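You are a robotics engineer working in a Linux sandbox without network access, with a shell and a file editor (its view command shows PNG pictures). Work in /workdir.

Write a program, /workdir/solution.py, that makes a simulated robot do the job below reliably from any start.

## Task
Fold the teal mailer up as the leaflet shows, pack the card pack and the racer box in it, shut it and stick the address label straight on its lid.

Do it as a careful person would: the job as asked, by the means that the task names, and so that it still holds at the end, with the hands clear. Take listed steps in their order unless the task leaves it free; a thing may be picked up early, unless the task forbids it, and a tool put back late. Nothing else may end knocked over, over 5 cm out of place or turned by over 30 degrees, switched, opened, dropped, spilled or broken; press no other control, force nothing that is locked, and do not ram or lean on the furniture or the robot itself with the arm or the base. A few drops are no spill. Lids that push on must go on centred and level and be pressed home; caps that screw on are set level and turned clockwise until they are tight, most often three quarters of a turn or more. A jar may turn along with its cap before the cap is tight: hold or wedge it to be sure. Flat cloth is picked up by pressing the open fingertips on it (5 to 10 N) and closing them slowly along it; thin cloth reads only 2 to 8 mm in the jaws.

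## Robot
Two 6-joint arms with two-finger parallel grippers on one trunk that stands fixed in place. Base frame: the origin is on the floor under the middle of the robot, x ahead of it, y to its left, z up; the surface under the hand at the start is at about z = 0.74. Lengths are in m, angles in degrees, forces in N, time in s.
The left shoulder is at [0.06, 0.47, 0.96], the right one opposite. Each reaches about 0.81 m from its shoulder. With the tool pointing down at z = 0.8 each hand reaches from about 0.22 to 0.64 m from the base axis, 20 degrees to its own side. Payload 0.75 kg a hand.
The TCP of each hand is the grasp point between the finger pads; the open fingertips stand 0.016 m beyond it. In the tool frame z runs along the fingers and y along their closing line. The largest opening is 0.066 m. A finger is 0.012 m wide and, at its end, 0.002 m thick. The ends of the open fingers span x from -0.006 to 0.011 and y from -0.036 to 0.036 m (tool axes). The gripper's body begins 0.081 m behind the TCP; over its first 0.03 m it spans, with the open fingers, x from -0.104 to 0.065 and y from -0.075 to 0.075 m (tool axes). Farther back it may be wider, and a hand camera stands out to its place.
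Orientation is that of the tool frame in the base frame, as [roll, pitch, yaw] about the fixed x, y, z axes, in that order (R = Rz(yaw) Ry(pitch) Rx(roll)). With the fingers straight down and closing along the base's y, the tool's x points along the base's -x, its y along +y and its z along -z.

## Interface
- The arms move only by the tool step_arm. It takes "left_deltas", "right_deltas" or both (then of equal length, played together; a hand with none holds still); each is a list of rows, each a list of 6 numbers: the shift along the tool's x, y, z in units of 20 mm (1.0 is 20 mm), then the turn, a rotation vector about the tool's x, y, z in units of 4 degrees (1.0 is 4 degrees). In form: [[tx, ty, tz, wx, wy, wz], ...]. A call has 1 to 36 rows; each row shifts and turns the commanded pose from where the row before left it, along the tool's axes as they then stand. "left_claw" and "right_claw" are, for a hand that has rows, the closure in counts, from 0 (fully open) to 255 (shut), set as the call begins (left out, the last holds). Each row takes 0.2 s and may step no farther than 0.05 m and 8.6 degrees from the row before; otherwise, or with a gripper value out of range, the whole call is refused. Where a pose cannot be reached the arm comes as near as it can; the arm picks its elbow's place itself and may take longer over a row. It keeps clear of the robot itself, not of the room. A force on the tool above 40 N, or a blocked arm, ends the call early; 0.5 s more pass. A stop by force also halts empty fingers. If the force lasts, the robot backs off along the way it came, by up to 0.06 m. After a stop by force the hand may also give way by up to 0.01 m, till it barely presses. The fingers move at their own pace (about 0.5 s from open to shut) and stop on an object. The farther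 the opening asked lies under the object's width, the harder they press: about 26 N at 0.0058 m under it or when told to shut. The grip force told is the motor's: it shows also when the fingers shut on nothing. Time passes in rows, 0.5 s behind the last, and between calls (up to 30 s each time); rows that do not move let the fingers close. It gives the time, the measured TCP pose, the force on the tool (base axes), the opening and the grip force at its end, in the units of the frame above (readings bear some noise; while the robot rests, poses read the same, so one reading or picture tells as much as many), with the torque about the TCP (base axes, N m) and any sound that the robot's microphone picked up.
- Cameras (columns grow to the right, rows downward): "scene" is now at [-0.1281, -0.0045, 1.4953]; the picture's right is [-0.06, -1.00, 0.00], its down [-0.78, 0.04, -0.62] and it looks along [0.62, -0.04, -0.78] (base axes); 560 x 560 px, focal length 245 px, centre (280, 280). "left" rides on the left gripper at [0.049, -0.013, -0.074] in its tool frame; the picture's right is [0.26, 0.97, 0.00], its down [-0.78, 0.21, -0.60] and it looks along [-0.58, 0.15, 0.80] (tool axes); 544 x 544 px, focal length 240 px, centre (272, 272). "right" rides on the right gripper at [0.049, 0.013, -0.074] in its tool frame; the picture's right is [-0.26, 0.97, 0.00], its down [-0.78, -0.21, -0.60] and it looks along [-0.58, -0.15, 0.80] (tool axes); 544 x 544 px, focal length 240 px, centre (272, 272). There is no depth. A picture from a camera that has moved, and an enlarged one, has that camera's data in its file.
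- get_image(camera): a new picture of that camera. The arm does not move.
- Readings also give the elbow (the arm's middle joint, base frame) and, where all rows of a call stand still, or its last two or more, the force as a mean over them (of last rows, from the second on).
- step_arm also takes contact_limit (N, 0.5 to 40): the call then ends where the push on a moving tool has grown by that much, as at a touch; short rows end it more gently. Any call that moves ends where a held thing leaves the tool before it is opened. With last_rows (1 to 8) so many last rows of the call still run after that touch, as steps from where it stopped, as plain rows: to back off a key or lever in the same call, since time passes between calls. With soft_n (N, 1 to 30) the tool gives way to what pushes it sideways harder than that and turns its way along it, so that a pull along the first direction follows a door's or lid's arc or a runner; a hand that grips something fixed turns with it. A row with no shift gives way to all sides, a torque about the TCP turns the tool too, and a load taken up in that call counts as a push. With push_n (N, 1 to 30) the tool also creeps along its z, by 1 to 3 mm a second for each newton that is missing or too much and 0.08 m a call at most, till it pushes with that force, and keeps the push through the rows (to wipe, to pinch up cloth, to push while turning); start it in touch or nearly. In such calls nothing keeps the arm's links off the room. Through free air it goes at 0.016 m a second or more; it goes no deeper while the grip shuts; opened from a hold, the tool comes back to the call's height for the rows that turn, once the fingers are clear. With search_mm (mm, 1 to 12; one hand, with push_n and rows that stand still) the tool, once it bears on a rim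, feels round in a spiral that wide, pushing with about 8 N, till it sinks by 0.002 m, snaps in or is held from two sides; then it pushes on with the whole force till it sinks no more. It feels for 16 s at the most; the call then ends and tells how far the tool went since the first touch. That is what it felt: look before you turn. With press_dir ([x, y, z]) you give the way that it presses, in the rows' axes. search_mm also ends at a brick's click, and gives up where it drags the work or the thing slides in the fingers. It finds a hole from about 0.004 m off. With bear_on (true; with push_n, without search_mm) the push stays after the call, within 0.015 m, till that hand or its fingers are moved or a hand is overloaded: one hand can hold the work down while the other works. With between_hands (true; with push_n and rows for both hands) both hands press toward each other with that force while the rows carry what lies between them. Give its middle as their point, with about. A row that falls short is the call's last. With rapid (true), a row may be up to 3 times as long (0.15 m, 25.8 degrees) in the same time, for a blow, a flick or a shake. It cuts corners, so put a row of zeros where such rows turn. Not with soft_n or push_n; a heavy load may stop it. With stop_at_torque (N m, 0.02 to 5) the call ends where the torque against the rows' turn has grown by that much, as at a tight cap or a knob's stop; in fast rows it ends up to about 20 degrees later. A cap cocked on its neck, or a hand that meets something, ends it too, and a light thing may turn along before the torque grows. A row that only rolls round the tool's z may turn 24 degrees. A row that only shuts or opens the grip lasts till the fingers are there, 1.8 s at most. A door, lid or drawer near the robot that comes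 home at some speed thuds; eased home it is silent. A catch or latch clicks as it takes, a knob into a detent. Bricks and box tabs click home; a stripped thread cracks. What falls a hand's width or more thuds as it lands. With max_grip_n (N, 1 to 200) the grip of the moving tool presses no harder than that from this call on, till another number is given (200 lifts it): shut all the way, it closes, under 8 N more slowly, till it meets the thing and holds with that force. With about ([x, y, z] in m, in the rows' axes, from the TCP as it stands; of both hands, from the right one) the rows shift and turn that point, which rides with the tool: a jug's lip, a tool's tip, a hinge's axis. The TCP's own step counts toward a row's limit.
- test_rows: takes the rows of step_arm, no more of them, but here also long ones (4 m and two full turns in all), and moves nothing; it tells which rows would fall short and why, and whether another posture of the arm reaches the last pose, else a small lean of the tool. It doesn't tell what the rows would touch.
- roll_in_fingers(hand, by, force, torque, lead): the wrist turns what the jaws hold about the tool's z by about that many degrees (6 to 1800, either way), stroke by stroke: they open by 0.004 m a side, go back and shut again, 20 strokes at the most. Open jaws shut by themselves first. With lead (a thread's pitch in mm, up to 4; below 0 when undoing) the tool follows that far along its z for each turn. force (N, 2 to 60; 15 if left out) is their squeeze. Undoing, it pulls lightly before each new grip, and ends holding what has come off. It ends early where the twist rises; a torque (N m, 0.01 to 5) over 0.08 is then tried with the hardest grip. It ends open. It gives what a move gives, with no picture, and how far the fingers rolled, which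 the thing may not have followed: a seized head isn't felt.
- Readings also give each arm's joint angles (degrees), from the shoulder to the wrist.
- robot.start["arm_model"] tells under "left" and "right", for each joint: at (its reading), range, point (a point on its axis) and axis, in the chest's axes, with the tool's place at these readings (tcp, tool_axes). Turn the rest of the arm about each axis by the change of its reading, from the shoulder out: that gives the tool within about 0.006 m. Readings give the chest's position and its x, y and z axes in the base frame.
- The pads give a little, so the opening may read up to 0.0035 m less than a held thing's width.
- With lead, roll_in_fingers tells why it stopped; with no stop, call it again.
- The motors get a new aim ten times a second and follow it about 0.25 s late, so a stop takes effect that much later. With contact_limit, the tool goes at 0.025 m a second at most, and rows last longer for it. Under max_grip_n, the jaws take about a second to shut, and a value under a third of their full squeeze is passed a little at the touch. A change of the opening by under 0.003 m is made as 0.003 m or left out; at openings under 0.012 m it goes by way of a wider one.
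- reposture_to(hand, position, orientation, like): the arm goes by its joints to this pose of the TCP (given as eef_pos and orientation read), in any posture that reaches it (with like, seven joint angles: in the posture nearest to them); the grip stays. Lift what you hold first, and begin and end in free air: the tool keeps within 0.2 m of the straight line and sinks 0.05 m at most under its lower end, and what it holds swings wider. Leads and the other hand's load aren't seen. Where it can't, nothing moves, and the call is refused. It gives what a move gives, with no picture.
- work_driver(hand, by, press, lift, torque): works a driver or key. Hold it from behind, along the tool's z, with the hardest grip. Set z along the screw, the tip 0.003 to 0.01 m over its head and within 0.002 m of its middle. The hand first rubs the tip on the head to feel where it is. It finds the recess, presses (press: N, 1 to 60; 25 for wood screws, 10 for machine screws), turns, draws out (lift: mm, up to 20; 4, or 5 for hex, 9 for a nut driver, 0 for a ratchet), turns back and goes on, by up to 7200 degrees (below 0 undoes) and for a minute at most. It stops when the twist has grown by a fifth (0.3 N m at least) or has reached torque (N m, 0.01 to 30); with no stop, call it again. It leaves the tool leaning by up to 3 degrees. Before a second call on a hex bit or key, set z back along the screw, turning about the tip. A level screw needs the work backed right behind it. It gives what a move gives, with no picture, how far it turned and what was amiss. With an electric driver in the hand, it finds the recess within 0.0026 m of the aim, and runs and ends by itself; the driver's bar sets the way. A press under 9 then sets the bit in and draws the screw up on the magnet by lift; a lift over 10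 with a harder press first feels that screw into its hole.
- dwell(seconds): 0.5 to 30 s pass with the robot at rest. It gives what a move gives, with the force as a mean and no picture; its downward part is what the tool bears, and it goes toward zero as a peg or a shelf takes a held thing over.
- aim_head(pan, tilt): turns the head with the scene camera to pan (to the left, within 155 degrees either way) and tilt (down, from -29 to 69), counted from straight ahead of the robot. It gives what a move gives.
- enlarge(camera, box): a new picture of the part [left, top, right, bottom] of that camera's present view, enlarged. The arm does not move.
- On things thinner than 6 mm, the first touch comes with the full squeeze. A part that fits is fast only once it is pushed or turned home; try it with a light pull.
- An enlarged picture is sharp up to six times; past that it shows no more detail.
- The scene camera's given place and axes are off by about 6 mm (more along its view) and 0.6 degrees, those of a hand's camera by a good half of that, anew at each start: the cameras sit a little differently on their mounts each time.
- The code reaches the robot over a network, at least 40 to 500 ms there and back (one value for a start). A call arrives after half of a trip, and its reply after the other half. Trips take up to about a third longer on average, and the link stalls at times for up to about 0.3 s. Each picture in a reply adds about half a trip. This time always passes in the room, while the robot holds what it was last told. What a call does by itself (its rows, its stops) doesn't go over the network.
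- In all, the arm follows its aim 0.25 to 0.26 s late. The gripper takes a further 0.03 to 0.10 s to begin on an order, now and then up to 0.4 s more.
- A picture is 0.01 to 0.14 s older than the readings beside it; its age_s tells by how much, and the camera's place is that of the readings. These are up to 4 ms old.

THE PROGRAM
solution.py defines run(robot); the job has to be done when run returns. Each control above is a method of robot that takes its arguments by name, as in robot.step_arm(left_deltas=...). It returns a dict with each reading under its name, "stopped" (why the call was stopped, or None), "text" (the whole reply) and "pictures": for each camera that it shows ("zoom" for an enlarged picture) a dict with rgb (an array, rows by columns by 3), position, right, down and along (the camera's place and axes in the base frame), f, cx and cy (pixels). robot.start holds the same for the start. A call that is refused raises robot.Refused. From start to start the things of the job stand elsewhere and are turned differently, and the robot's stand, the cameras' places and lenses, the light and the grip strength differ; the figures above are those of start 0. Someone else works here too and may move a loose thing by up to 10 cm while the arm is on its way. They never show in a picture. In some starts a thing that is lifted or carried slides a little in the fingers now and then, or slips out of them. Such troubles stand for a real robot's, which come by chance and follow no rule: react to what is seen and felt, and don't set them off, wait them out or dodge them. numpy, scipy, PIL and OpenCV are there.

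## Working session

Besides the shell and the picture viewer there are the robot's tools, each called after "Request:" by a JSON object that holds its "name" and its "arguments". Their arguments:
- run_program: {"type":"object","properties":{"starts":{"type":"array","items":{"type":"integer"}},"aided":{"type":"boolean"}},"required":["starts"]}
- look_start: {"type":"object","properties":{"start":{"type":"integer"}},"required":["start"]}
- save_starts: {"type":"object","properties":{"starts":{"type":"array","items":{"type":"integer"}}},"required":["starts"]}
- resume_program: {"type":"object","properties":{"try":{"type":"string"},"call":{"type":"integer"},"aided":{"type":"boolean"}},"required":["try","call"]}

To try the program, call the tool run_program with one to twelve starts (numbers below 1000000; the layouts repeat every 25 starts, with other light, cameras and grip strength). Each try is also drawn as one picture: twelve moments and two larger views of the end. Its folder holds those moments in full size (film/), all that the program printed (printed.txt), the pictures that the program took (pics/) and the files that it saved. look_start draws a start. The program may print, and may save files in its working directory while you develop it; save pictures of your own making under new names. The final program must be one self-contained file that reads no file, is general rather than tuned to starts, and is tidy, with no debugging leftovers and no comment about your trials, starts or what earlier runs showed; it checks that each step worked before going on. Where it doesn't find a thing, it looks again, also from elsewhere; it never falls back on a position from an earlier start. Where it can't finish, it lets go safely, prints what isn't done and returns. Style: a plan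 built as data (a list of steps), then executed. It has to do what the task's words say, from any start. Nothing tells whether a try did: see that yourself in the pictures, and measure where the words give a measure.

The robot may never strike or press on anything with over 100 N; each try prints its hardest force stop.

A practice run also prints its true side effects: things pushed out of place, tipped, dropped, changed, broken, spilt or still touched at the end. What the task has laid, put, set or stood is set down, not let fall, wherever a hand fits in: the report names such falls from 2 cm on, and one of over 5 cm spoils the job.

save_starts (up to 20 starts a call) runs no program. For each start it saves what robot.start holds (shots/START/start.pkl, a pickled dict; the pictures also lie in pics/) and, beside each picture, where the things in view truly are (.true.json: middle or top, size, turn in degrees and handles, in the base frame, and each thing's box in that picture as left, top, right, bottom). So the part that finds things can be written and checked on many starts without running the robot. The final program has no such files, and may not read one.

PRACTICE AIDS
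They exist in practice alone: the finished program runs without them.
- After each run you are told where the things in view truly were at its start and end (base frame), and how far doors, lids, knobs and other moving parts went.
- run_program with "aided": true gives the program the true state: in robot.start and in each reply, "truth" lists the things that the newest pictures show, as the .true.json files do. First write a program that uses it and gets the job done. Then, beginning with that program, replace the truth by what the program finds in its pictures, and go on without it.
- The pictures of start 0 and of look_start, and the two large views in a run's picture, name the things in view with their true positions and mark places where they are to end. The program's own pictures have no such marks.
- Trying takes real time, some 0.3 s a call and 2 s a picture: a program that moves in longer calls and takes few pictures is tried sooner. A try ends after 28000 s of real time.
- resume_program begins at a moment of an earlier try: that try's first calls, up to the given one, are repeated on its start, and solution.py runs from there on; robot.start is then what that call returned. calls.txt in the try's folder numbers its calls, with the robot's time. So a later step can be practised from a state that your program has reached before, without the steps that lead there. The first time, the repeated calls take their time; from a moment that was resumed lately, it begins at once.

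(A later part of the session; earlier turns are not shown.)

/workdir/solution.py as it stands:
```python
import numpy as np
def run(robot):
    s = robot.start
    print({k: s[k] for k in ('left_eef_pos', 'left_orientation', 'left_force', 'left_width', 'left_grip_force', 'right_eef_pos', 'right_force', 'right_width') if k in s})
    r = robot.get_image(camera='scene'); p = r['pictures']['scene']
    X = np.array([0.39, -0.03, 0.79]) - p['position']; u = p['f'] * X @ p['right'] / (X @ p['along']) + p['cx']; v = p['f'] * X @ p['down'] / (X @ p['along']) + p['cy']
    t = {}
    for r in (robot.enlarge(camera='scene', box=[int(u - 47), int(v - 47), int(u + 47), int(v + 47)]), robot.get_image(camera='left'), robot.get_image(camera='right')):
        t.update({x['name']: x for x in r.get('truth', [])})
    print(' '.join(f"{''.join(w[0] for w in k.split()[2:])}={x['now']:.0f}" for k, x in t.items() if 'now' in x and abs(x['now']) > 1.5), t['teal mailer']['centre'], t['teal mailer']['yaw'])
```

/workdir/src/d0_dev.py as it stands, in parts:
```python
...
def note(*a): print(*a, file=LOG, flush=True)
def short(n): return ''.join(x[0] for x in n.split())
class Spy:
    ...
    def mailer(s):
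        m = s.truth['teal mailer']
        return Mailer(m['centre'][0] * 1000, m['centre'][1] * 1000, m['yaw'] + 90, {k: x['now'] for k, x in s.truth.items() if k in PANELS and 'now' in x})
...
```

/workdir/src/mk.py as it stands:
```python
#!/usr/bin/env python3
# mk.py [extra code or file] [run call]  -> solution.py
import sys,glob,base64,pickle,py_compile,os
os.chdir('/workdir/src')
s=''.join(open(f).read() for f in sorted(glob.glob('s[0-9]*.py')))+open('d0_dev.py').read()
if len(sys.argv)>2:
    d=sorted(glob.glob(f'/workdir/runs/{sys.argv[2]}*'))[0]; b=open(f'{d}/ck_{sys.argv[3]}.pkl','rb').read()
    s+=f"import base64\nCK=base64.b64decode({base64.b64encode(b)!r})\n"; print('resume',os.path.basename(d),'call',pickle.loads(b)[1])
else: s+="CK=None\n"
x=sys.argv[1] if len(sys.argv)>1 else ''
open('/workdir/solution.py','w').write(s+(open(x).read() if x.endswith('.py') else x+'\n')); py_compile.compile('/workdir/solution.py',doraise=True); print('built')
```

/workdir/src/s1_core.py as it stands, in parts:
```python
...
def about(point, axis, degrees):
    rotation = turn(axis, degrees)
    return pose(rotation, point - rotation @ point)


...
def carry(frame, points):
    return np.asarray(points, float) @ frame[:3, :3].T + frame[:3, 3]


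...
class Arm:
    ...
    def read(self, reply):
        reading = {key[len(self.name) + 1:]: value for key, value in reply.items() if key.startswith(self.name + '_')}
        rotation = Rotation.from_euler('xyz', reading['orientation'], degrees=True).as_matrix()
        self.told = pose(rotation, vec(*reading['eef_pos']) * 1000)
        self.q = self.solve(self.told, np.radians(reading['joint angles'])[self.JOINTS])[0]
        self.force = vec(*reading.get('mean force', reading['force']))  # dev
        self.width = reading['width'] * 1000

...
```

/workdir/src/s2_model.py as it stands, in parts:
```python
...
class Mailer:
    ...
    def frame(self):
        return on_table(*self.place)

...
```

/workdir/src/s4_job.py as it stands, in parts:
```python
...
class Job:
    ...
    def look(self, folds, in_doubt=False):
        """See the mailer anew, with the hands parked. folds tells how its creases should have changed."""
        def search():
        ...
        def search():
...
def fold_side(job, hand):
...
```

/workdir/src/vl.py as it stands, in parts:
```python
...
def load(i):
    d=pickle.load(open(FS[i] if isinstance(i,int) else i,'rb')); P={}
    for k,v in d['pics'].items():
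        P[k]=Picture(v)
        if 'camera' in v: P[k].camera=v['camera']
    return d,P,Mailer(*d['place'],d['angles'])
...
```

Request:
{"name": "resume_program", "arguments": {"try": "096_start106", "call": 382, "aided": true}}

```text
start 106: the program ran to its end; ended at 688 s after 4 calls; force stops 0; side effects: order box front is still touched; order box left inner is still touched; picture: runs/098_start106/film.png
truly, at the start (base frame, m): teal mailer middle [0.353, -0.168, 0.741], turned -39.0 degrees; card pack middle [0.346, 0.272, 0.758], turned 22.0 degrees; teal mailer inside top [0.356, -0.165, 0.743], turned -39.0 degrees; racer box middle [0.303, 0.395, 0.76], turned 15.0 degrees; address label middle [0.307, -0.506, 0.815], turned -92.0 degrees; teal mailer left lid wing middle [0.382, 0.036, 0.741], turned to 0.0 degrees (shut 90.0, open 0.0); teal mailer left back ear middle [0.319, -0.028, 0.741], turned to 0.0 degrees (shut 90.0, open 0.0); teal mailer left inner wall middle [0.2, -0.045, 0.741], turned to 0.0 degrees (shut 90.0, open 0.0); teal mailer left wall top middle [0.227, -0.067, 0.741], turned to 0.0 degrees (shut 90.0, open 0.0); teal mailer front wall middle [0.298, -0.237, 0.741], turned to 0.0 degrees (shut 90.0, open 0.0); teal mailer left outer wall middle [0.255, -0.089, 0.741], turned to -0.0 degrees (shut 90.0, open 0.0); teal mailer left front ear middle [0.209, -0.164, 0.741], turned to -0.0 degrees (shut 90.0, open 0.0); teal mailer back wall middle [0.409, -0.099, 0.741], turned to -0.0 degrees (shut 90.0, open 0.0); teal mailer lid middle [0.464, -0.031, 0.741], turned to -0.0 degrees (shut 90.0, open 0.0); teal mailer right outer wall middle [0.451, -0.247, 0.741], turned to -0.0 degrees (shut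 90.0, open 0.0); teal mailer right front ear middle [0.388, -0.309, 0.741], turned to -0.0 degrees (shut 90.0, open 0.0)
truly, at the end (base frame, m): teal mailer middle [0.39, -0.067, 0.741], turned -91.0 degrees; card pack middle [0.346, 0.275, 0.758], turned 22.0 degrees; teal mailer inside top [0.394, -0.067, 0.743], turned -91.0 degrees; racer box middle [0.303, 0.397, 0.76], turned 16.0 degrees; address label middle [0.307, -0.506, 0.815], turned -92.0 degrees; teal mailer left inner wall middle [0.391, -0.001, 0.786], turned to 61.9 degrees (shut 90.0, open 0.0); teal mailer left outer wall middle [0.391, 0.027, 0.774], turned to 89.0 degrees (shut 90.0, open 0.0); teal mailer left wall top middle [0.391, 0.024, 0.807], turned to 74.6 degrees (shut 90.0, open 0.0); teal mailer left front ear middle [0.361, 0.024, 0.772], turned to 89.5 degrees (shut 90.0, open 0.0); teal mailer right front ear middle [0.323, -0.179, 0.773], turned to -20.8 degrees (shut 90.0, open 0.0); teal mailer front wall middle [0.334, -0.066, 0.774], turned to 91.2 degrees (shut 90.0, open 0.0); teal mailer back wall middle [0.448, -0.068, 0.774], turned to 87.0 degrees (shut 90.0, open 0.0); teal mailer left lid wing middle [0.454, 0.038, 0.861], turned to 0.1 degrees (shut 90.0, open 0.0); teal mailer right outer wall middle [0.388, -0.193, 0.742], turned to 0.6 degrees (shut 90.0, open 0.0); teal mailer lid middle [0.453, -0.068, 0.861], turned to 0.1 degrees (shut 90.0, open 0.0); teal mailer right wall top middle [0.387, -0.229, 0.742], turned to 1.2 degrees (shut 90.0, open 0.0)
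truly, parts that move: teal mailer left lid wing turns from 90 (shut) to 0 (open) degrees: 0 at the start, 0 to 0.1 on the way, 0.1 at the end; teal mailer left back ear turns from 90 (shut) to 0 (open) degrees: 0 at the start, -48.2 to 150.6 on the way, 89.4 at the end; teal mailer left inner wall turns from 90 (shut) to 0 (open) degrees: 0 at the start, 0 to 61.9 on the way, 61.9 at the end; teal mailer left wall top turns from 90 (shut) to 0 (open) degrees: 0 at the start, 0 to 74.6 on the way, 74.6 at the end; teal mailer front wall turns from 90 (shut) to 0 (open) degrees: 0 at the start, -0.2 to 151.5 on the way, 91.2 at the end; teal mailer left outer wall turns from 90 (shut) to 0 (open) degrees: -0 at the start, -0.1 to 90.2 on the way, 89 at the end; teal mailer left front ear turns from 90 (shut) to 0 (open) degrees: -0 at the start, -41.8 to 149.8 on the way, 89.5 at the end; teal mailer back wall turns from 90 (shut) to 0 (open) degrees: -0 at the start, -0.2 to 154.6 on the way, 87 at the end
{'left_eef_pos': [0.3841, 0.0052, 0.7918], 'left_orientation': [-166.6, 30.0, -178.7], 'left_force': [-2.4, 7.2, 5.4], 'left_width': 0.0442, 'left_grip_force': 0.6, 'right_eef_pos': [0.3302, -0.1262, 0.7862], 'right_force': [-3.6, -3.9, 19.0], 'right_width': 0.002}
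liw=62 low=89 lwt=75 lfe=90 lbe=89 rfe=-21 fw=91 bw=87 [0.39, -0.067, 0.741] -91.0
```

Request:
{"name": "resume_program", "arguments": {"try": "096_start106", "call": 386, "aided": true}}

```text
start 106: the program ran to its end; ended at 694 s after 4 calls; force stops 0; side effects: order box front is still touched; order box left side is still touched; order box left inner is still touched; picture: runs/099_start106/film.png
truly, at the start (base frame, m): teal mailer middle [0.353, -0.168, 0.741], turned -39.0 degrees; card pack middle [0.346, 0.272, 0.758], turned 22.0 degrees; teal mailer inside top [0.356, -0.165, 0.743], turned -39.0 degrees; racer box middle [0.303, 0.395, 0.76], turned 15.0 degrees; address label middle [0.307, -0.506, 0.815], turned -92.0 degrees; teal mailer left lid wing middle [0.382, 0.036, 0.741], turned to 0.0 degrees (shut 90.0, open 0.0); teal mailer left back ear middle [0.319, -0.028, 0.741], turned to 0.0 degrees (shut 90.0, open 0.0); teal mailer left inner wall middle [0.2, -0.045, 0.741], turned to 0.0 degrees (shut 90.0, open 0.0); teal mailer left wall top middle [0.227, -0.067, 0.741], turned to 0.0 degrees (shut 90.0, open 0.0); teal mailer front wall middle [0.298, -0.237, 0.741], turned to 0.0 degrees (shut 90.0, open 0.0); teal mailer left outer wall middle [0.255, -0.089, 0.741], turned to -0.0 degrees (shut 90.0, open 0.0); teal mailer left front ear middle [0.209, -0.164, 0.741], turned to -0.0 degrees (shut 90.0, open 0.0); teal mailer back wall middle [0.409, -0.099, 0.741], turned to -0.0 degrees (shut 90.0, open 0.0); teal mailer lid middle [0.464, -0.031, 0.741], turned to -0.0 degrees (shut 90.0, open 0.0); teal mailer right outer wall middle [0.451, -0.247, 0.741], turned to -0.0 degrees (shut 90.0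, open 0.0); teal mailer right front ear middle [0.388, -0.309, 0.741], turned to -0.0 degrees (shut 90.0, open 0.0)
truly, at the end (base frame, m): teal mailer middle [0.391, -0.067, 0.742], turned -91.0 degrees; card pack middle [0.346, 0.275, 0.758], turned 22.0 degrees; teal mailer inside top [0.395, -0.067, 0.743], turned -91.0 degrees; racer box middle [0.303, 0.397, 0.76], turned 16.0 degrees; address label middle [0.307, -0.506, 0.815], turned -92.0 degrees; teal mailer left outer wall middle [0.392, 0.026, 0.774], turned to 89.3 degrees (shut 90.0, open 0.0); teal mailer left inner wall middle [0.392, 0.015, 0.777], turned to 97.9 degrees (shut 90.0, open 0.0); teal mailer left front ear middle [0.361, 0.023, 0.773], turned to 89.5 degrees (shut 90.0, open 0.0); teal mailer left wall top middle [0.392, 0.023, 0.808], turned to 74.1 degrees (shut 90.0, open 0.0); teal mailer right front ear middle [0.324, -0.18, 0.773], turned to -20.8 degrees (shut 90.0, open 0.0); teal mailer front wall middle [0.334, -0.066, 0.774], turned to 90.3 degrees (shut 90.0, open 0.0); teal mailer right outer wall middle [0.389, -0.193, 0.742], turned to 0.5 degrees (shut 90.0, open 0.0); teal mailer back wall middle [0.449, -0.068, 0.774], turned to 86.9 degrees (shut 90.0, open 0.0); teal mailer left lid wing middle [0.455, 0.038, 0.862], turned to 0.1 degrees (shut 90.0, open 0.0); teal mailer right back ear middle [0.459, -0.18, 0.772], turned to -29.1 degrees (shut 90.0, open 0.0); teal mailer lid middle [0.453, -0.068, 0.861], turned to 0.1 degrees (shut 90.0, open 0.0)
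truly, parts that move: teal mailer left lid wing turns from 90 (shut) to 0 (open) degrees: 0 at the start, 0 to 0.1 on the way, 0.1 at the end; teal mailer left back ear turns from 90 (shut) to 0 (open) degrees: 0 at the start, 0 to 0 on the way, 0 at the end; teal mailer left inner wall turns from 90 (shut) to 0 (open) degrees: 0 at the start, 0 to 97.9 on the way, 97.9 at the end; teal mailer left wall top turns from 90 (shut) to 0 (open) degrees: 0 at the start, 0 to 75.9 on the way, 74.1 at the end; teal mailer front wall turns from 90 (shut) to 0 (open) degrees: 0 at the start, 0 to 91.2 on the way, 90.3 at the end; teal mailer left outer wall turns from 90 (shut) to 0 (open) degrees: -0 at the start, -0 to 89.3 on the way, 89.3 at the end; teal mailer left front ear turns from 90 (shut) to 0 (open) degrees: -0 at the start, -0 to 89.5 on the way, 89.5 at the end; teal mailer back wall turns from 90 (shut) to 0 (open) degrees: -0 at the start, -0 to 87 on the way, 86.9 at the end
{'left_eef_pos': [0.3818, 0.0129, 0.7688], 'left_orientation': [-175.2, 31.3, 177.2], 'left_force': [5.5, -8.9, -4.2], 'left_width': 0.0175, 'left_grip_force': 1.7, 'right_eef_pos': [0.3298, -0.1267, 0.7859], 'right_force': [4.1, 4.8, 10.6], 'right_width': 0.002}
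low=89 liw=98 lfe=90 lwt=74 rfe=-21 fw=90 bw=87 rbe=-29 [0.391, -0.067, 0.742] -91.0
```

Request:
{"name": "resume_program", "arguments": {"try": "096_start106", "call": 388, "aided": true}}

```text
start 106: the program ran to its end; ended at 697 s after 4 calls; force stops 0; side effects: order box front is still touched; order box left side is still touched; order box left inner is still touched; picture: runs/100_start106/film.png
truly, at the start (base frame, m): teal mailer middle [0.353, -0.168, 0.741], turned -39.0 degrees; card pack middle [0.346, 0.272, 0.758], turned 22.0 degrees; teal mailer inside top [0.356, -0.165, 0.743], turned -39.0 degrees; racer box middle [0.303, 0.395, 0.76], turned 15.0 degrees; address label middle [0.307, -0.506, 0.815], turned -92.0 degrees; teal mailer left lid wing middle [0.382, 0.036, 0.741], turned to 0.0 degrees (shut 90.0, open 0.0); teal mailer left back ear middle [0.319, -0.028, 0.741], turned to 0.0 degrees (shut 90.0, open 0.0); teal mailer left inner wall middle [0.2, -0.045, 0.741], turned to 0.0 degrees (shut 90.0, open 0.0); teal mailer left wall top middle [0.227, -0.067, 0.741], turned to 0.0 degrees (shut 90.0, open 0.0); teal mailer front wall middle [0.298, -0.237, 0.741], turned to 0.0 degrees (shut 90.0, open 0.0); teal mailer left outer wall middle [0.255, -0.089, 0.741], turned to -0.0 degrees (shut 90.0, open 0.0); teal mailer left front ear middle [0.209, -0.164, 0.741], turned to -0.0 degrees (shut 90.0, open 0.0); teal mailer back wall middle [0.409, -0.099, 0.741], turned to -0.0 degrees (shut 90.0, open 0.0); teal mailer lid middle [0.464, -0.031, 0.741], turned to -0.0 degrees (shut 90.0, open 0.0); teal mailer right outer wall middle [0.451, -0.247, 0.741], turned to -0.0 degrees (shut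 90.0, open 0.0); teal mailer right front ear middle [0.388, -0.309, 0.741], turned to -0.0 degrees (shut 90.0, open 0.0)
truly, at the end (base frame, m): teal mailer middle [0.39, -0.067, 0.742], turned -91.0 degrees; card pack middle [0.346, 0.275, 0.758], turned 22.0 degrees; teal mailer inside top [0.394, -0.067, 0.743], turned -91.0 degrees; racer box middle [0.303, 0.397, 0.76], turned 16.0 degrees; address label middle [0.307, -0.506, 0.815], turned -92.0 degrees; teal mailer left outer wall middle [0.391, 0.026, 0.775], turned to 90.0 degrees (shut 90.0, open 0.0); teal mailer left inner wall middle [0.391, 0.02, 0.777], turned to 110.2 degrees (shut 90.0, open 0.0); teal mailer left front ear middle [0.359, 0.023, 0.773], turned to 89.6 degrees (shut 90.0, open 0.0); teal mailer left wall top middle [0.39, 0.023, 0.808], turned to 69.9 degrees (shut 90.0, open 0.0); teal mailer right front ear middle [0.323, -0.18, 0.773], turned to -20.8 degrees (shut 90.0, open 0.0); teal mailer front wall middle [0.333, -0.067, 0.774], turned to 90.2 degrees (shut 90.0, open 0.0); teal mailer right outer wall middle [0.389, -0.193, 0.742], turned to 0.5 degrees (shut 90.0, open 0.0); teal mailer back wall middle [0.448, -0.068, 0.775], turned to 86.8 degrees (shut 90.0, open 0.0); teal mailer left lid wing middle [0.453, 0.038, 0.862], turned to 0.1 degrees (shut 90.0, open 0.0); teal mailer right back ear middle [0.459, -0.18, 0.773], turned to -29.1 degrees (shut 90.0, open 0.0); teal mailer lid middle [0.452, -0.068, 0.862], turned to 0.1 degrees (shut 90.0, open 0.0)
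truly, parts that move: teal mailer left lid wing turns from 90 (shut) to 0 (open) degrees: 0 at the start, 0 to 0.1 on the way, 0.1 at the end; teal mailer left back ear turns from 90 (shut) to 0 (open) degrees: 0 at the start, 0 to 0 on the way, 0 at the end; teal mailer left inner wall turns from 90 (shut) to 0 (open) degrees: 0 at the start, 0 to 110.2 on the way, 110.2 at the end; teal mailer left wall top turns from 90 (shut) to 0 (open) degrees: 0 at the start, 0 to 75.9 on the way, 69.9 at the end; teal mailer front wall turns from 90 (shut) to 0 (open) degrees: 0 at the start, 0 to 91.2 on the way, 90.2 at the end; teal mailer left outer wall turns from 90 (shut) to 0 (open) degrees: -0 at the start, -0 to 90 on the way, 90 at the end; teal mailer left front ear turns from 90 (shut) to 0 (open) degrees: -0 at the start, -0 to 89.6 on the way, 89.6 at the end; teal mailer back wall turns from 90 (shut) to 0 (open) degrees: -0 at the start, -0 to 87 on the way, 86.8 at the end
{'left_eef_pos': [0.3808, 0.0163, 0.7689], 'left_orientation': [-176.8, 31.2, 175.9], 'left_force': [1.3, -2.9, 0.7], 'left_width': 0.0085, 'left_grip_force': 25.9, 'right_eef_pos': [0.3293, -0.127, 0.7859], 'right_force': [3.0, 3.7, 11.1], 'right_width': 0.002}
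low=90 liw=110 lfe=90 lwt=70 rfe=-21 fw=90 bw=87 rbe=-29 [0.39, -0.067, 0.742] -91.0
```

Request:
{"name": "resume_program", "arguments": {"try": "096_start106", "call": 390, "aided": true}}

```text
start 106: the program ran to its end; ended at 700 s after 4 calls; force stops 0; side effects: order box is still touched; order box front is still touched; order box left side is still touched; order box left inner is still touched; picture: runs/101_start106/film.png
truly, at the start (base frame, m): teal mailer middle [0.353, -0.168, 0.741], turned -39.0 degrees; card pack middle [0.346, 0.272, 0.758], turned 22.0 degrees; teal mailer inside top [0.356, -0.165, 0.743], turned -39.0 degrees; racer box middle [0.303, 0.395, 0.76], turned 15.0 degrees; address label middle [0.307, -0.506, 0.815], turned -92.0 degrees; teal mailer left lid wing middle [0.382, 0.036, 0.741], turned to 0.0 degrees (shut 90.0, open 0.0); teal mailer left back ear middle [0.319, -0.028, 0.741], turned to 0.0 degrees (shut 90.0, open 0.0); teal mailer left inner wall middle [0.2, -0.045, 0.741], turned to 0.0 degrees (shut 90.0, open 0.0); teal mailer left wall top middle [0.227, -0.067, 0.741], turned to 0.0 degrees (shut 90.0, open 0.0); teal mailer front wall middle [0.298, -0.237, 0.741], turned to 0.0 degrees (shut 90.0, open 0.0); teal mailer left outer wall middle [0.255, -0.089, 0.741], turned to -0.0 degrees (shut 90.0, open 0.0); teal mailer left front ear middle [0.209, -0.164, 0.741], turned to -0.0 degrees (shut 90.0, open 0.0); teal mailer back wall middle [0.409, -0.099, 0.741], turned to -0.0 degrees (shut 90.0, open 0.0); teal mailer lid middle [0.464, -0.031, 0.741], turned to -0.0 degrees (shut 90.0, open 0.0); teal mailer right outer wall middle [0.451, -0.247, 0.741], turned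 to -0.0 degrees (shut 90.0, open 0.0); teal mailer right front ear middle [0.388, -0.309, 0.741], turned to -0.0 degrees (shut 90.0, open 0.0)
truly, at the end (base frame, m): teal mailer middle [0.389, -0.067, 0.741], turned -90.0 degrees; card pack middle [0.346, 0.275, 0.758], turned 22.0 degrees; teal mailer inside top [0.393, -0.066, 0.743], turned -90.0 degrees; racer box middle [0.303, 0.397, 0.76], turned 16.0 degrees; address label middle [0.307, -0.506, 0.815], turned -92.0 degrees; teal mailer left outer wall middle [0.389, 0.027, 0.774], turned to 89.9 degrees (shut 90.0, open 0.0); teal mailer left inner wall middle [0.389, 0.02, 0.777], turned to 108.9 degrees (shut 90.0, open 0.0); teal mailer left front ear middle [0.357, 0.024, 0.773], turned to 89.6 degrees (shut 90.0, open 0.0); teal mailer left wall top middle [0.389, 0.023, 0.808], turned to 71.2 degrees (shut 90.0, open 0.0); teal mailer right front ear middle [0.324, -0.18, 0.773], turned to -20.8 degrees (shut 90.0, open 0.0); teal mailer front wall middle [0.332, -0.067, 0.774], turned to 89.5 degrees (shut 90.0, open 0.0); teal mailer right outer wall middle [0.389, -0.192, 0.742], turned to 0.5 degrees (shut 90.0, open 0.0); teal mailer back wall middle [0.447, -0.066, 0.774], turned to 86.8 degrees (shut 90.0, open 0.0); teal mailer left lid wing middle [0.452, 0.04, 0.861], turned to 0.1 degrees (shut 90.0, open 0.0); teal mailer right back ear middle [0.46, -0.178, 0.772], turned to -29.1 degrees (shut 90.0, open 0.0); teal mailer right lid wing middle [0.453, -0.172, 0.861], turned to 0.0 degrees (shut 90.0, open 0.0)
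truly, parts that move: teal mailer left lid wing turns from 90 (shut) to 0 (open) degrees: 0 at the start, 0 to 0.1 on the way, 0.1 at the end; teal mailer left back ear turns from 90 (shut) to 0 (open) degrees: 0 at the start, 0 to 0 on the way, 0 at the end; teal mailer left inner wall turns from 90 (shut) to 0 (open) degrees: 0 at the start, 0 to 110.2 on the way, 108.9 at the end; teal mailer left wall top turns from 90 (shut) to 0 (open) degrees: 0 at the start, 0 to 71.2 on the way, 71.2 at the end; teal mailer front wall turns from 90 (shut) to 0 (open) degrees: 0 at the start, 0 to 91.2 on the way, 89.5 at the end; teal mailer left outer wall turns from 90 (shut) to 0 (open) degrees: -0 at the start, -0 to 90 on the way, 89.9 at the end; teal mailer left front ear turns from 90 (shut) to 0 (open) degrees: -0 at the start, -0 to 89.6 on the way, 89.6 at the end; teal mailer back wall turns from 90 (shut) to 0 (open) degrees: -0 at the start, -0 to 86.8 on the way, 86.8 at the end
{'left_eef_pos': [0.3784, 0.0164, 0.7621], 'left_orientation': [179.8, 31.4, 174.9], 'left_force': [-1.0, 1.7, 12.2], 'left_width': 0.009, 'left_grip_force': 6.9, 'right_eef_pos': [0.3287, -0.1269, 0.7858], 'right_force': [2.9, 3.6, 10.4], 'right_width': 0.002}
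low=90 liw=109 lfe=90 lwt=71 rfe=-21 fw=90 bw=87 rbe=-29 [0.389, -0.067, 0.741] -90.0
```

```bash
cd /workdir/src; python3 - <<'EOF'
import cv2,numpy as np,glob
rows=[]
for r in ('098','100','101'):
    d=glob.glob(f'/workdir/runs/{r}_start106')[0]; row=[]
    for k in ('zoom','left','right'):
        f=sorted(glob.glob(d+f'/pics/*_{k}.png'))[-1]; im=cv2.resize(cv2.imread(f),(480,480),interpolation=cv2.INTER_CUBIC); im=np.clip(255*(im/255.)**0.7,0,255).astype('uint8'); cv2.putText(im,r+' '+k,(3,14),0,0.5,(0,255,255),1); row.append(im)
    rows.append(np.hstack(row))
cv2.imwrite('/workdir/v/a.png',np.vstack(rows))
EOF
sed -n 1,75p s2_model.py
```

```text
# ---------------------------------------------------------------- the mailer and how it is seen

CARD = 3.0


class Panel:
    """A convex piece of card, hinged to its parent along the side from its last corner to its first."""

    def __init__(self, parent, corners, creases=()):
        self.parent = parent
        self.corners = np.array(corners, float)
        sides = np.roll(self.corners, -1, 0) - self.corners
        normals = np.column_stack([sides[:, 1], -sides[:, 0]]) / norm(sides, axis=1)[:, None]
        self.normals = normals * np.sign(normals[0] @ (self.corners[0] - self.corners.mean(0)))
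        self.bounds = (self.normals * self.corners).sum(1)
        self.hinge = np.r_[self.corners[0], CARD / 2]
        self.axis = np.cross(EZ, np.r_[self.normals[-1], 0])
        marks = [(*(self.corners[i] + side * share), *self.normals[i], i not in creases and i != len(sides) - 1)
                 for i, side in enumerate(sides) if norm(side) > 8
                 for share in np.linspace(0, 1, int(norm(side) / 5) + 3)[1:-1]]
        self.marks = np.array(marks)            # points on the outline: place, outward normal, whether it is cut


def mailer_panels():
    def whole(half):
        return half + [(x, -y) for x, y in reversed(half)]

    panels = {
        'floor': Panel(None, whole([(-56.5, 93.2), (56.5, 93.2)]), (0, 1, 2)),
        'front wall': Panel('floor', whole([(-56.5, 90), (-121.4, 90)]), (0, 2)),
        'back wall': Panel('floor', whole([(56.5, 90), (121.4, 90)]), (0, 1, 2)),
        'lid': Panel('back wall', whole([(121.4, 82), (231.4, 82)]), (0, 1, 2)),
        'tuck flap': Panel('lid', whole([(231.4, 77.4), (273, 77.4), (281.3, 74.3), (287.1, 68.6), (291.3, 57)])),
    }
    ear = [(60, 90), (60.4, 138.3), (63, 142.5), (103.8, 142.5), (117.8, 116.3), (119.6, 90)]
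    wing = [(125.8, 82), (127.1, 93), (132.2, 104), (140.1, 114), (153.1, 125.8), (171, 138.2), (206.1, 138.2),
            (225.5, 82)]
    for hand, side in SIDE.items():
        for name, parent, corners, creases in (
                ('front ear', 'front wall', [(-x, y) for x, y in ear], ()),
                ('back ear', 'back wall', ear, ()),
                ('outer wall', 'floor', [(-57.9, 93.2), (-57.9, 158.2), (57.9, 158.2), (57.9, 93.2)], (1,)),
                ('wall top', f'{hand} outer wall', [(-54, 158.2), (-54, 165), (54, 165), (54, 158.2)], (1,)),
                ('inner wall', f'{hand} wall top', [(-54, 165), (-50.9, 228.7), (50.9, 228.7), (54, 165)], ()),
                ('wing', 'lid', wing, ())):
            panels[f'{hand} {name}'] = Panel(parent, [(x, y * side) for x, y in corners], creases)
    return panels


PANELS = mailer_panels()


class Mailer:
    """Where the mailer lies and how far each of its creases is folded."""

    def __init__(self, x, y, yaw, angles=None):
        self.place = vec(x, y, yaw)
        self.angles = dict.fromkeys(PANELS, 0.0) | (angles or {})

    @property
    def frame(self):
        return on_table(*self.place)

    def changed(self, move=(0, 0, 0), angles=None):
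        return Mailer(*(self.place + move), self.angles | (angles or {}))

    def frames(self):
        frames = {None: self.frame}
        for name, panel in PANELS.items():
            frames[name] = frames[panel.parent] @ about(panel.hinge, panel.axis, self.angles[name])
        return np.array([frames[name] for name in PANELS])

    def spot(self, panel, point):
```

View /workdir/v/a.png

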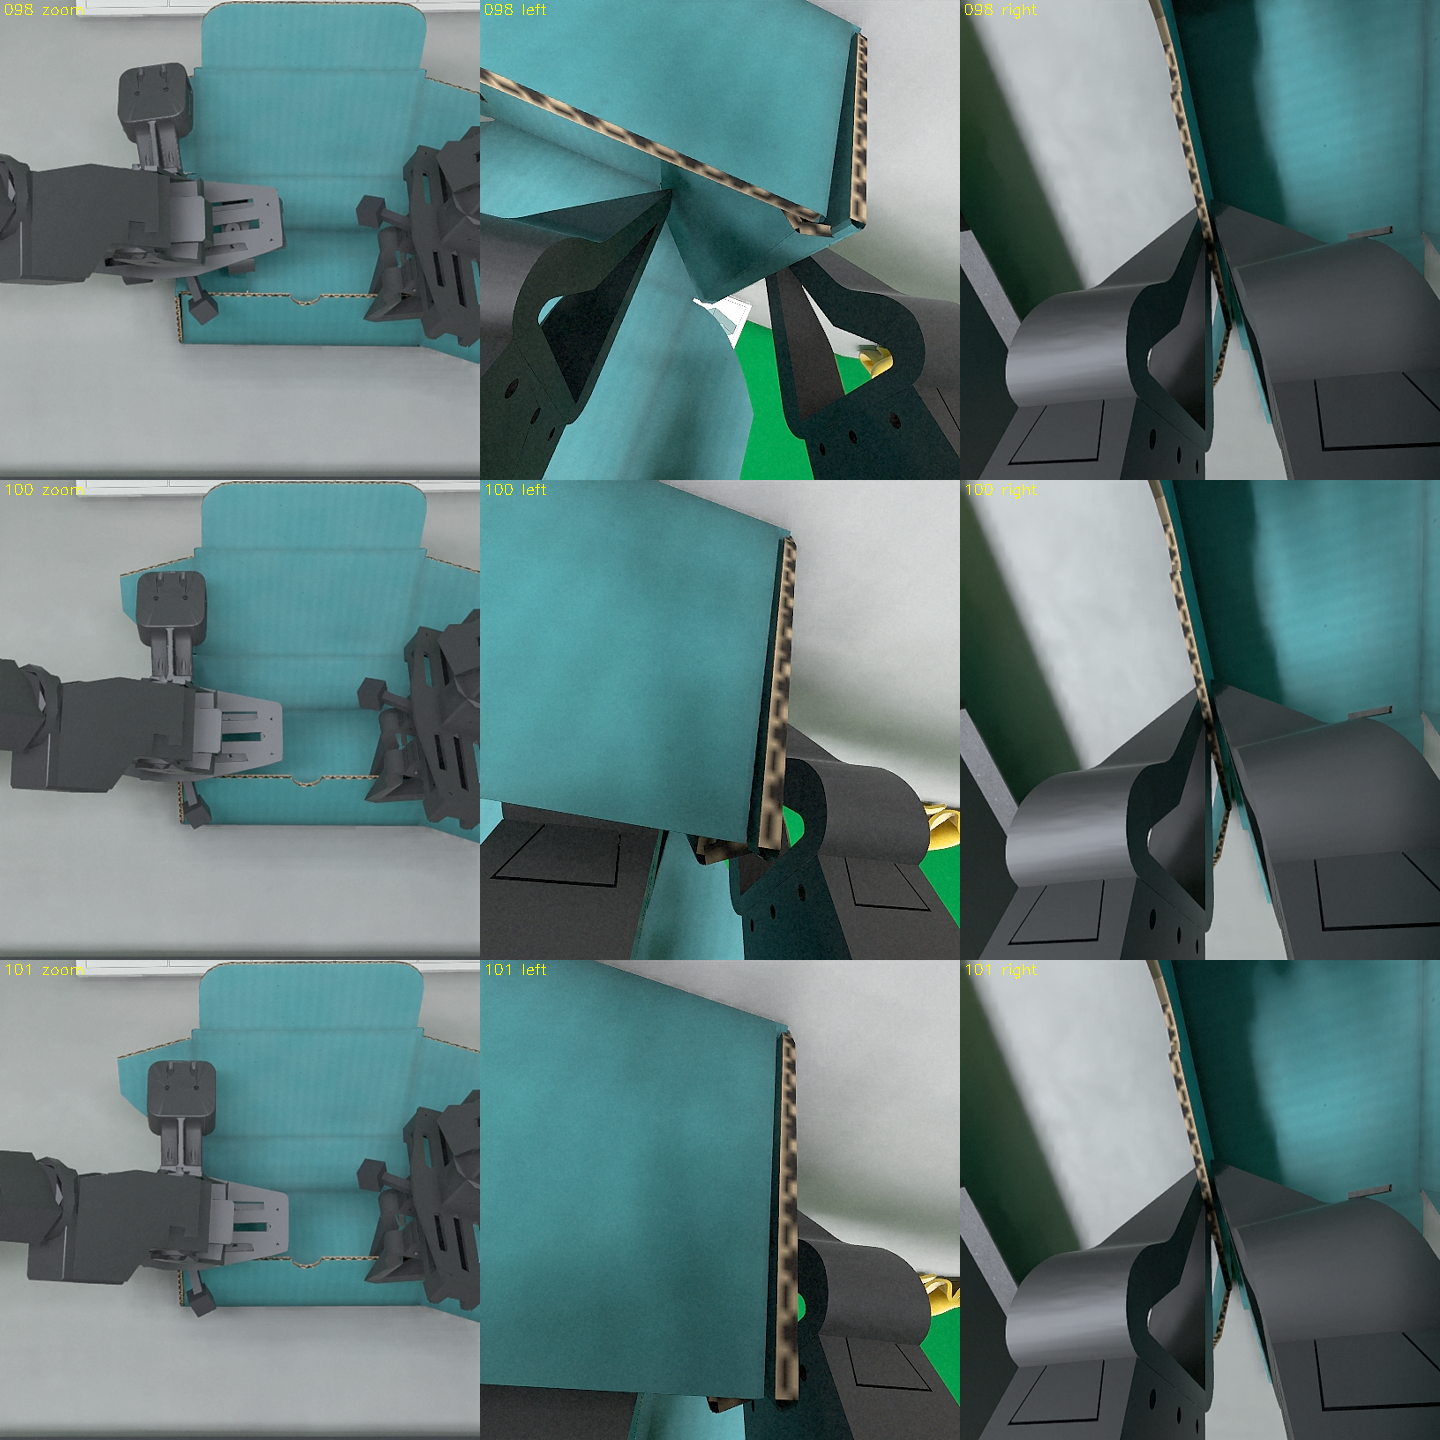

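```bash
cd /workdir/src; python3 - <<'EOF'
import glob,re,pickle
for d in sorted(glob.glob('/workdir/runs/0[89]*')):
    try: L=open(d+'/log.txt').read().split('\n')
    except: continue
    out=[]
    idx=[i for i,l in enumerate(L) if l.startswith('== ')]+[len(L)]
    for a,b in zip(idx,idx[1:]):
        if 'roll the' in L[a]:
            blk=L[a:b]; h=L[a].split('roll the ')[1][0]; att=L[a].split('#')[1]
            cl=sum(l.count('click') for l in blk[1:] if 'heard' in l)
            gl=[re.search(r' bw=([\d/?]+)',l) for l in blk if 'glance' in l]; gl=[g.group(1) if g else '90' for g in gl]
            lk=[l for l in blk if l.startswith('look')]; tb=''
            if lk:
                try: t=pickle.load(open(f"{d}/look_{lk[-1].split()[1]}.pkl",'rb'))['truth']; tb=t['back wall']['now']
                except Exception as e: tb='?'
            pre=[l for l in L[:a] if l.startswith('look')]; ears=''
            if pre:
                try: t=pickle.load(open(f"{d}/look_{pre[-1].split()[1]}.pkl",'rb'))['truth']; ears=f"{t[('left' if h=='l' else 'right')+' back ear']['now']:.0f}"
                except Exception as e: pass
            out.append(f"{h}{att[0]} e{ears} {'>'.join(gl)} ={tb} c{cl}")
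    if out: print(d[-12:].replace('_start','_').split('/')[-1],' | '.join(out))
EOF
```

```text
080_13 l0 e 80>90>90/86 =88.5 c2 | r0 e86 90>90 =88.9 c0 | r1 e86 90 =88.9 c0 | r2 e86 90 =88.9 c0 | r3 e86 91>91 =89.5 c2
084_26 l0 e85 81>90>90 =88.2 c2 | r0 e83 90>90 =88.7 c0 | r1 e84 90>90? =89.3 c2
084_30 l0 e84 81>90>90 =88.3 c2 | r0 e83 90>90 =89.3 c2
084_31 l0 e85 83>90>90 =88.3 c2 | r0 e85 90>90 =89.3 c2
084_33 l0 e86 82>90>90 =89.1 c2 | r0 e85 90>90 =89.5 c2
084_35 l0 e85 82>90>90 =88.1 c2 | r0 e85 90>90 =89.4 c2
084_37 l0 e85 81>94/92>94/89 =88.2 c2 | r0 e86 90>90 =89.3 c2
084_44 l0 e86 81>90>90 =89.1 c2 | r0 e83 90>90 =89.4 c2
084_47 l0 e84 81>90>90/88 =88.0 c2 | r0 e83 90>90 =89.3 c2
085_28 l0 e86 81>90>90 =89.7 c2 | r0 e85 90>90 =89.4 c2
085_29 l0 e87 81>90>90 =89.5 c2 | r0 e83 90>90 =89.4 c2
085_32 l0 e84 81>90>90 =88.2 c2 | r0 e83 90>90 =88.2 c0 | r1 e90 90>90? =89.5 c2
085_33 l0 e87 82>90>90 =89.3 c2 | r0 e85 90>90 =89.6 c2
085_34 l0 e84 82>90>90 =88.1 c2 | r0 e79 90>90 =89.3 c2
085_37 l0 e83 85>90>90/87 =88.2 c2 | r0 e84 90>90 =89.4 c2
085_39 l0 e84 80>94>94/88 =88.0 c2 | r0 e84 90>90 =89.3 c2
085_41 l0 e87 83>90>90 =89.5 c2 | r0 e85 90>90 =89.6 c2
090_36 l0 e83 80>90>90/87 =88.3 c2 | r0 e84 90>90 =89.4 c2
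090_40 l0 e86 80>90>90 =88.1 c2 | r0 e85 90>90 =89.3 c2
090_42 l0 e82 83>90>90/86 =88.0 c2 | r0 e83 90>90 =89.3 c2
090_43 l0 e85 83>90>90 =88.2 c2 | r0 e85 90>90 =89.3 c2
090_45 l0 e84 81>90>90 =88.1 c2 | r0 e82 90>90 =89.4 c2
090_46 l0 e86 81>90>90 =89.1 c2 | r0 e85 90>90 =89.4 c2
090_48 l0 e85 81>90>90 =88.7 c2 | r0 e81 90>90 =89.4 c2
090_50 l0 e86 82>89>89 =88.1 c2 | r0 e86 90>90 =89.3 c2
090_52 l0 e84 84>89>89 =88.1 c2 | r0 e84 90>90 =89.5 c2
090_53 l0 e84 80>89>89 =88.1 c2 | r0 e83 90>90 =89.3 c2
090_58 l0 e84 83>90>90 =88.1 c2 | r0 e85 90>90 =89.3 c2
091_36 l0 e84 82>89>89 =88.3 c2 | r0 e85 90>90 =89.3 c2
091_49 l0 e84 84>89>89 =87.1 c0 | l1 e89 90/87>90/87 =89.3 c0 | l2 e86 88>88 =88.1 c2 | r0 e83 90>90 =89.3 c2
091_51 l0 e85 82>90>90 =88.1 c2 | r0 e86 90>90 =89.4 c2
091_54 l0 e84 83>90>90 =88.3 c2 | r0 e83 90>90 =89.3 c2
091_55 l0 e84 83>90>90 =87.1 c0 | l1 e90 90/87>90/87 =88.3 c2 | r0 e83 90>90 =89.4 c2
091_56 l0 e84 83>90>90 =88.1 c2 | r0 e84 90>90 =89.3 c2
091_57 l0 e83 82>90>90/87 =88.0 c2 | r0 e82 90>90 =89.3 c2
091_60 l0 e86 82>90>90 =88.2 c2 | r0 e85 90>90 =89.3 c2
091_62 l0 e85 82>90>90 =88.1 c2 | r0 e84 90>90 =89.3 c2
091_64 l0 e84 82>90>90 =88.0 c2 | r0 e82 91>91 =88.6 c0 | r1 e84 90>90? =89.3 c2
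091_69 l0 e85 83>90>90 =88.1 c2 | r0 e84 90>90 =89.3 c2
091_72 l0 e86 79>89>89 =88.1 c2 | r0 e81 90>90 =89.3 c2
097_106 l0 e84 82>90>90 =88.1 c2
```

```bash
cd /workdir/src; python3 - <<'EOF'
import cv2,numpy as np,glob
row=[]
for r,(x,y) in (('098',(385,245)),('099',(330,400)),('100',(300,410))):
    d=glob.glob(f'/workdir/runs/{r}_start106')[0]
    f=sorted(glob.glob(d+f'/pics/*_left.png'))[-1]; im=cv2.imread(f); im=im[y-80:y+80,x-80:x+80]; im=cv2.resize(im,(480,480),interpolation=cv2.INTER_CUBIC); im=np.clip(255*(im/255.)**0.55,0,255).astype('uint8'); row.append(im)
cv2.imwrite('/workdir/v/a.png',np.hstack(row))
EOF
cat x15.py; ls ../runs/097_start106/*.pkl | tr '\n' ' '
```

```text
@guarded
def run(job):
    rig=job.rig; L=rig.robot.truth['address label']; c=vec(*L['centre'])*1000; f=on_table(c[0],c[1],L['yaw']+90,75)
    def tell(n):
        snap(rig,n,c+(50,0,-20),260); a=rig.arm['right']
        note(n,*[rig.robot.truth[k][q] for k in ('address label','label feeder') if k in rig.robot.truth for q in ('centre','yaw','tilt')],a.tip[:3,3].round(),a.force)
    G=f@pose(attitude(0,0,-180),(58,0,0))
    rig.travel({'right':raised(G,80)},{'right':OPEN})
    for i,(n,d,yaw) in enumerate(((8,15,0),(14,15,8))):
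        job.press('right',G,n,OPEN); tell(f'a{i}')
        end=shift(d)@about(G[:3,3],EZ,yaw)@G
        rig.move({'right':end},stride=4,force={'right':-n*EZ+n*.6*EX},rest=3); tell(f'b{i}')
        rig.move({'right':end}); rig.move({'right':raised(end,30)}); tell(f'c{i}')
        L=rig.robot.truth['address label']; G=on_table(L['centre'][0]*1000,L['centre'][1]*1000,L['yaw']+90,75)@pose(attitude(0,0,-180),(58,0,0))
../runs/097_start106/ck_0.pkl ../runs/097_start106/ck_109.pkl ../runs/097_start106/ck_142.pkl ../runs/097_start106/ck_162.pkl ../runs/097_start106/ck_177.pkl ../runs/097_start106/ck_192.pkl ../runs/097_start106/ck_207.pkl ../runs/097_start106/ck_240.pkl ../runs/097_start106/ck_255.pkl ../runs/097_start106/ck_270.pkl ../runs/097_start106/ck_299.pkl ../runs/097_start106/ck_32.pkl ../runs/097_start106/ck_326.pkl ../runs/097_start106/ck_343.pkl ../runs/097_start106/ck_369.pkl ../runs/097_start106/ck_429.pkl ../runs/097_start106/ck_444.pkl ../runs/097_start106/ck_59.pkl ../runs/097_start106/ck_65.pkl ../runs/097_start106/ck_8.pkl ../runs/097_start106/ck_80.pkl ../runs/097_start106/ck_93.pkl ../runs/097_start106/look_109.pkl ../runs/097_start106/look_142.pkl ../runs/097_start106/look_162.pkl ../runs/097_start106/look_177.pkl ../runs/097_start106/look_192.pkl ../runs/097_start106/look_207.pkl ../runs/097_start106/look_240.pkl ../runs/097_start106/look_255.pkl ../runs/097_start106/look_270.pkl ../runs/097_start106/look_299.pkl ../runs/097_start106/look_326.pkl ../runs/097_start106/look_343.pkl ../runs/097_start106/look_369.pkl ../runs/097_start106/look_429.pkl ../runs/097_start106/look_444.pkl ../runs/097_start106/look_65.pkl ../runs/097_start106/look_80.pkl ../runs/097_start106/look_93.pkl 
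```

View /workdir/v/a.png

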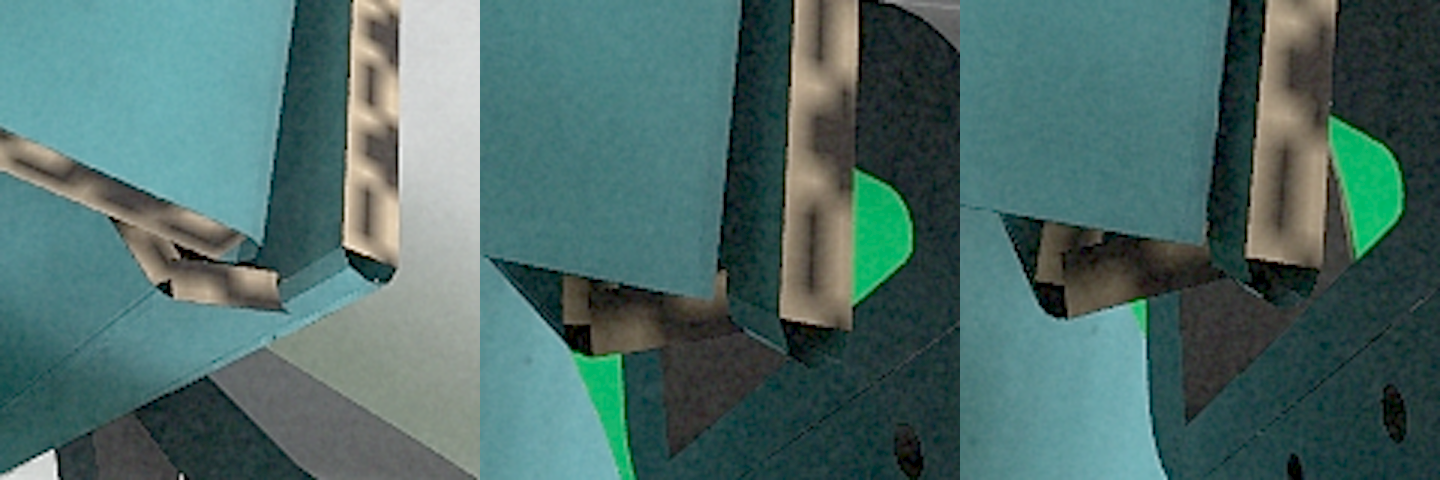

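```bash
cd /workdir/src; cat > y1.py <<'EOF'
SNAP[0]=True
Spy.angles=lambda s:' '.join(f"{short(k)}={x['now']:.1f}" for k,x in s.now.items() if 'now' in x and abs(x['now'])>1.5 and (k.split()[0]!='right' or HAND_=='right') )
_bg=box_grip
def box_grip(mailer,hand,packed=False):
    return about(carry(mailer.frame,(-56.5,0,1.5)),mailer.frame[:3,1],TILT)@_bg(mailer,hand,packed)
@guarded
def run(job):
    fold_side(job,HAND_); job.look({},False); note('clicks',job.clicks)
EOF
(cat y1.py; echo "HAND_='left'; TILT=2.5") > tmp.py; python3 mk.py tmp.py 097 369
```

```text
resume 097_start106 call 369
built
```

Request:
{"name": "resume_program", "arguments": {"try": "097_start106", "call": 369, "aided": true}}

```text
start 106: the program ran to its end; ended at 719 s after 62 calls; force stops 0; side effects: none; picture: runs/102_start106/film.png
truly, at the start (base frame, m): teal mailer middle [0.353, -0.168, 0.741], turned -39.0 degrees; card pack middle [0.346, 0.272, 0.758], turned 22.0 degrees; teal mailer inside top [0.356, -0.165, 0.743], turned -39.0 degrees; racer box middle [0.303, 0.395, 0.76], turned 15.0 degrees; address label middle [0.307, -0.506, 0.815], turned -92.0 degrees; teal mailer left lid wing middle [0.382, 0.036, 0.741], turned to 0.0 degrees (shut 90.0, open 0.0); teal mailer left back ear middle [0.319, -0.028, 0.741], turned to 0.0 degrees (shut 90.0, open 0.0); teal mailer left inner wall middle [0.2, -0.045, 0.741], turned to 0.0 degrees (shut 90.0, open 0.0); teal mailer left wall top middle [0.227, -0.067, 0.741], turned to 0.0 degrees (shut 90.0, open 0.0); teal mailer front wall middle [0.298, -0.237, 0.741], turned to 0.0 degrees (shut 90.0, open 0.0); teal mailer left outer wall middle [0.255, -0.089, 0.741], turned to -0.0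 degrees (shut 90.0, open 0.0); teal mailer left front ear middle [0.209, -0.164, 0.741], turned to -0.0 degrees (shut 90.0, open 0.0); teal mailer back wall middle [0.409, -0.099, 0.741], turned to -0.0 degrees (shut 90.0, open 0.0); teal mailer lid middle [0.464, -0.031, 0.741], turned to -0.0 degrees (shut 90.0, open 0.0); teal mailer right outer wall middle [0.451, -0.247, 0.741], turned to -0.0 degrees (shut 90.0, open 0.0); teal mailer right front ear middle [0.388, -0.309, 0.741], turned to -0.0 degrees (shut 90.0, open 0.0)
truly, at the end (base frame, m): teal mailer middle [0.392, -0.068, 0.741], turned -91.0 degrees; card pack middle [0.349, 0.277, 0.758], turned 23.0 degrees; teal mailer inside top [0.396, -0.068, 0.743], turned -91.0 degrees; racer box middle [0.304, 0.398, 0.76], turned 16.0 degrees; address label middle [0.307, -0.506, 0.815], turned -92.0 degrees; teal mailer right lid wing middle [0.454, -0.175, 0.861], turned to 0.0 degrees (shut 90.0, open 0.0); teal mailer right inner wall middle [0.388, -0.265, 0.744], turned to 0.9 degrees (shut 90.0, open 0.0); teal mailer right front ear middle [0.325, -0.181, 0.773], turned to -18.4 degrees (shut 90.0, open 0.0); order board middle [0.325, 0.343, 0.744], turned 20.0 degrees; teal mailer right wall top middle [0.388, -0.23, 0.742], turned to 1.1 degrees (shut 90.0, open 0.0); teal mailer tuck flap middle [0.462, -0.07, 0.945], turned to 0.0 degrees (shut 90.0, open 0.0); teal mailer right back ear middle [0.46, -0.181, 0.772], turned to -28.7 degrees (shut 90.0, open 0.0); teal mailer right outer wall middle [0.389, -0.194, 0.742], turned to 0.6 degrees (shut 90.0, open 0.0); teal mailer lid middle [0.456, -0.069, 0.861], turned to -0.2 degrees (shut 90.0, open 0.0); label feeder middle [0.348,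 -0.507, 0.777], turned -92.0 degrees; teal mailer left wall top middle [0.394, 0.07, 0.793], turned to 32.1 degrees (shut 90.0, open 0.0)
truly, parts that move: teal mailer left lid wing turns from 90 (shut) to 0 (open) degrees: 0 at the start, 0 to 0.3 on the way, 0.3 at the end; teal mailer left back ear turns from 90 (shut) to 0 (open) degrees: 0 at the start, -47.2 to 151.9 on the way, 84 at the end; teal mailer left inner wall turns from 90 (shut) to 0 (open) degrees: 0 at the start, 0 to 111.3 on the way, 71.1 at the end; teal mailer left wall top turns from 90 (shut) to 0 (open) degrees: 0 at the start, 0 to 79.9 on the way, 32.1 at the end; teal mailer front wall turns from 90 (shut) to 0 (open) degrees: 0 at the start, -0.2 to 150.9 on the way, 90.1 at the end; teal mailer left outer wall turns from 90 (shut) to 0 (open) degrees: -0 at the start, -0 to 90.2 on the way, 49.6 at the end; teal mailer left front ear turns from 90 (shut) to 0 (open) degrees: -0 at the start, -40.8 to 149.2 on the way, 86.4 at the end; teal mailer back wall turns from 90 (shut) to 0 (open) degrees: -0 at the start, -0 to 154.5 on the way, 86.2 at the end
```

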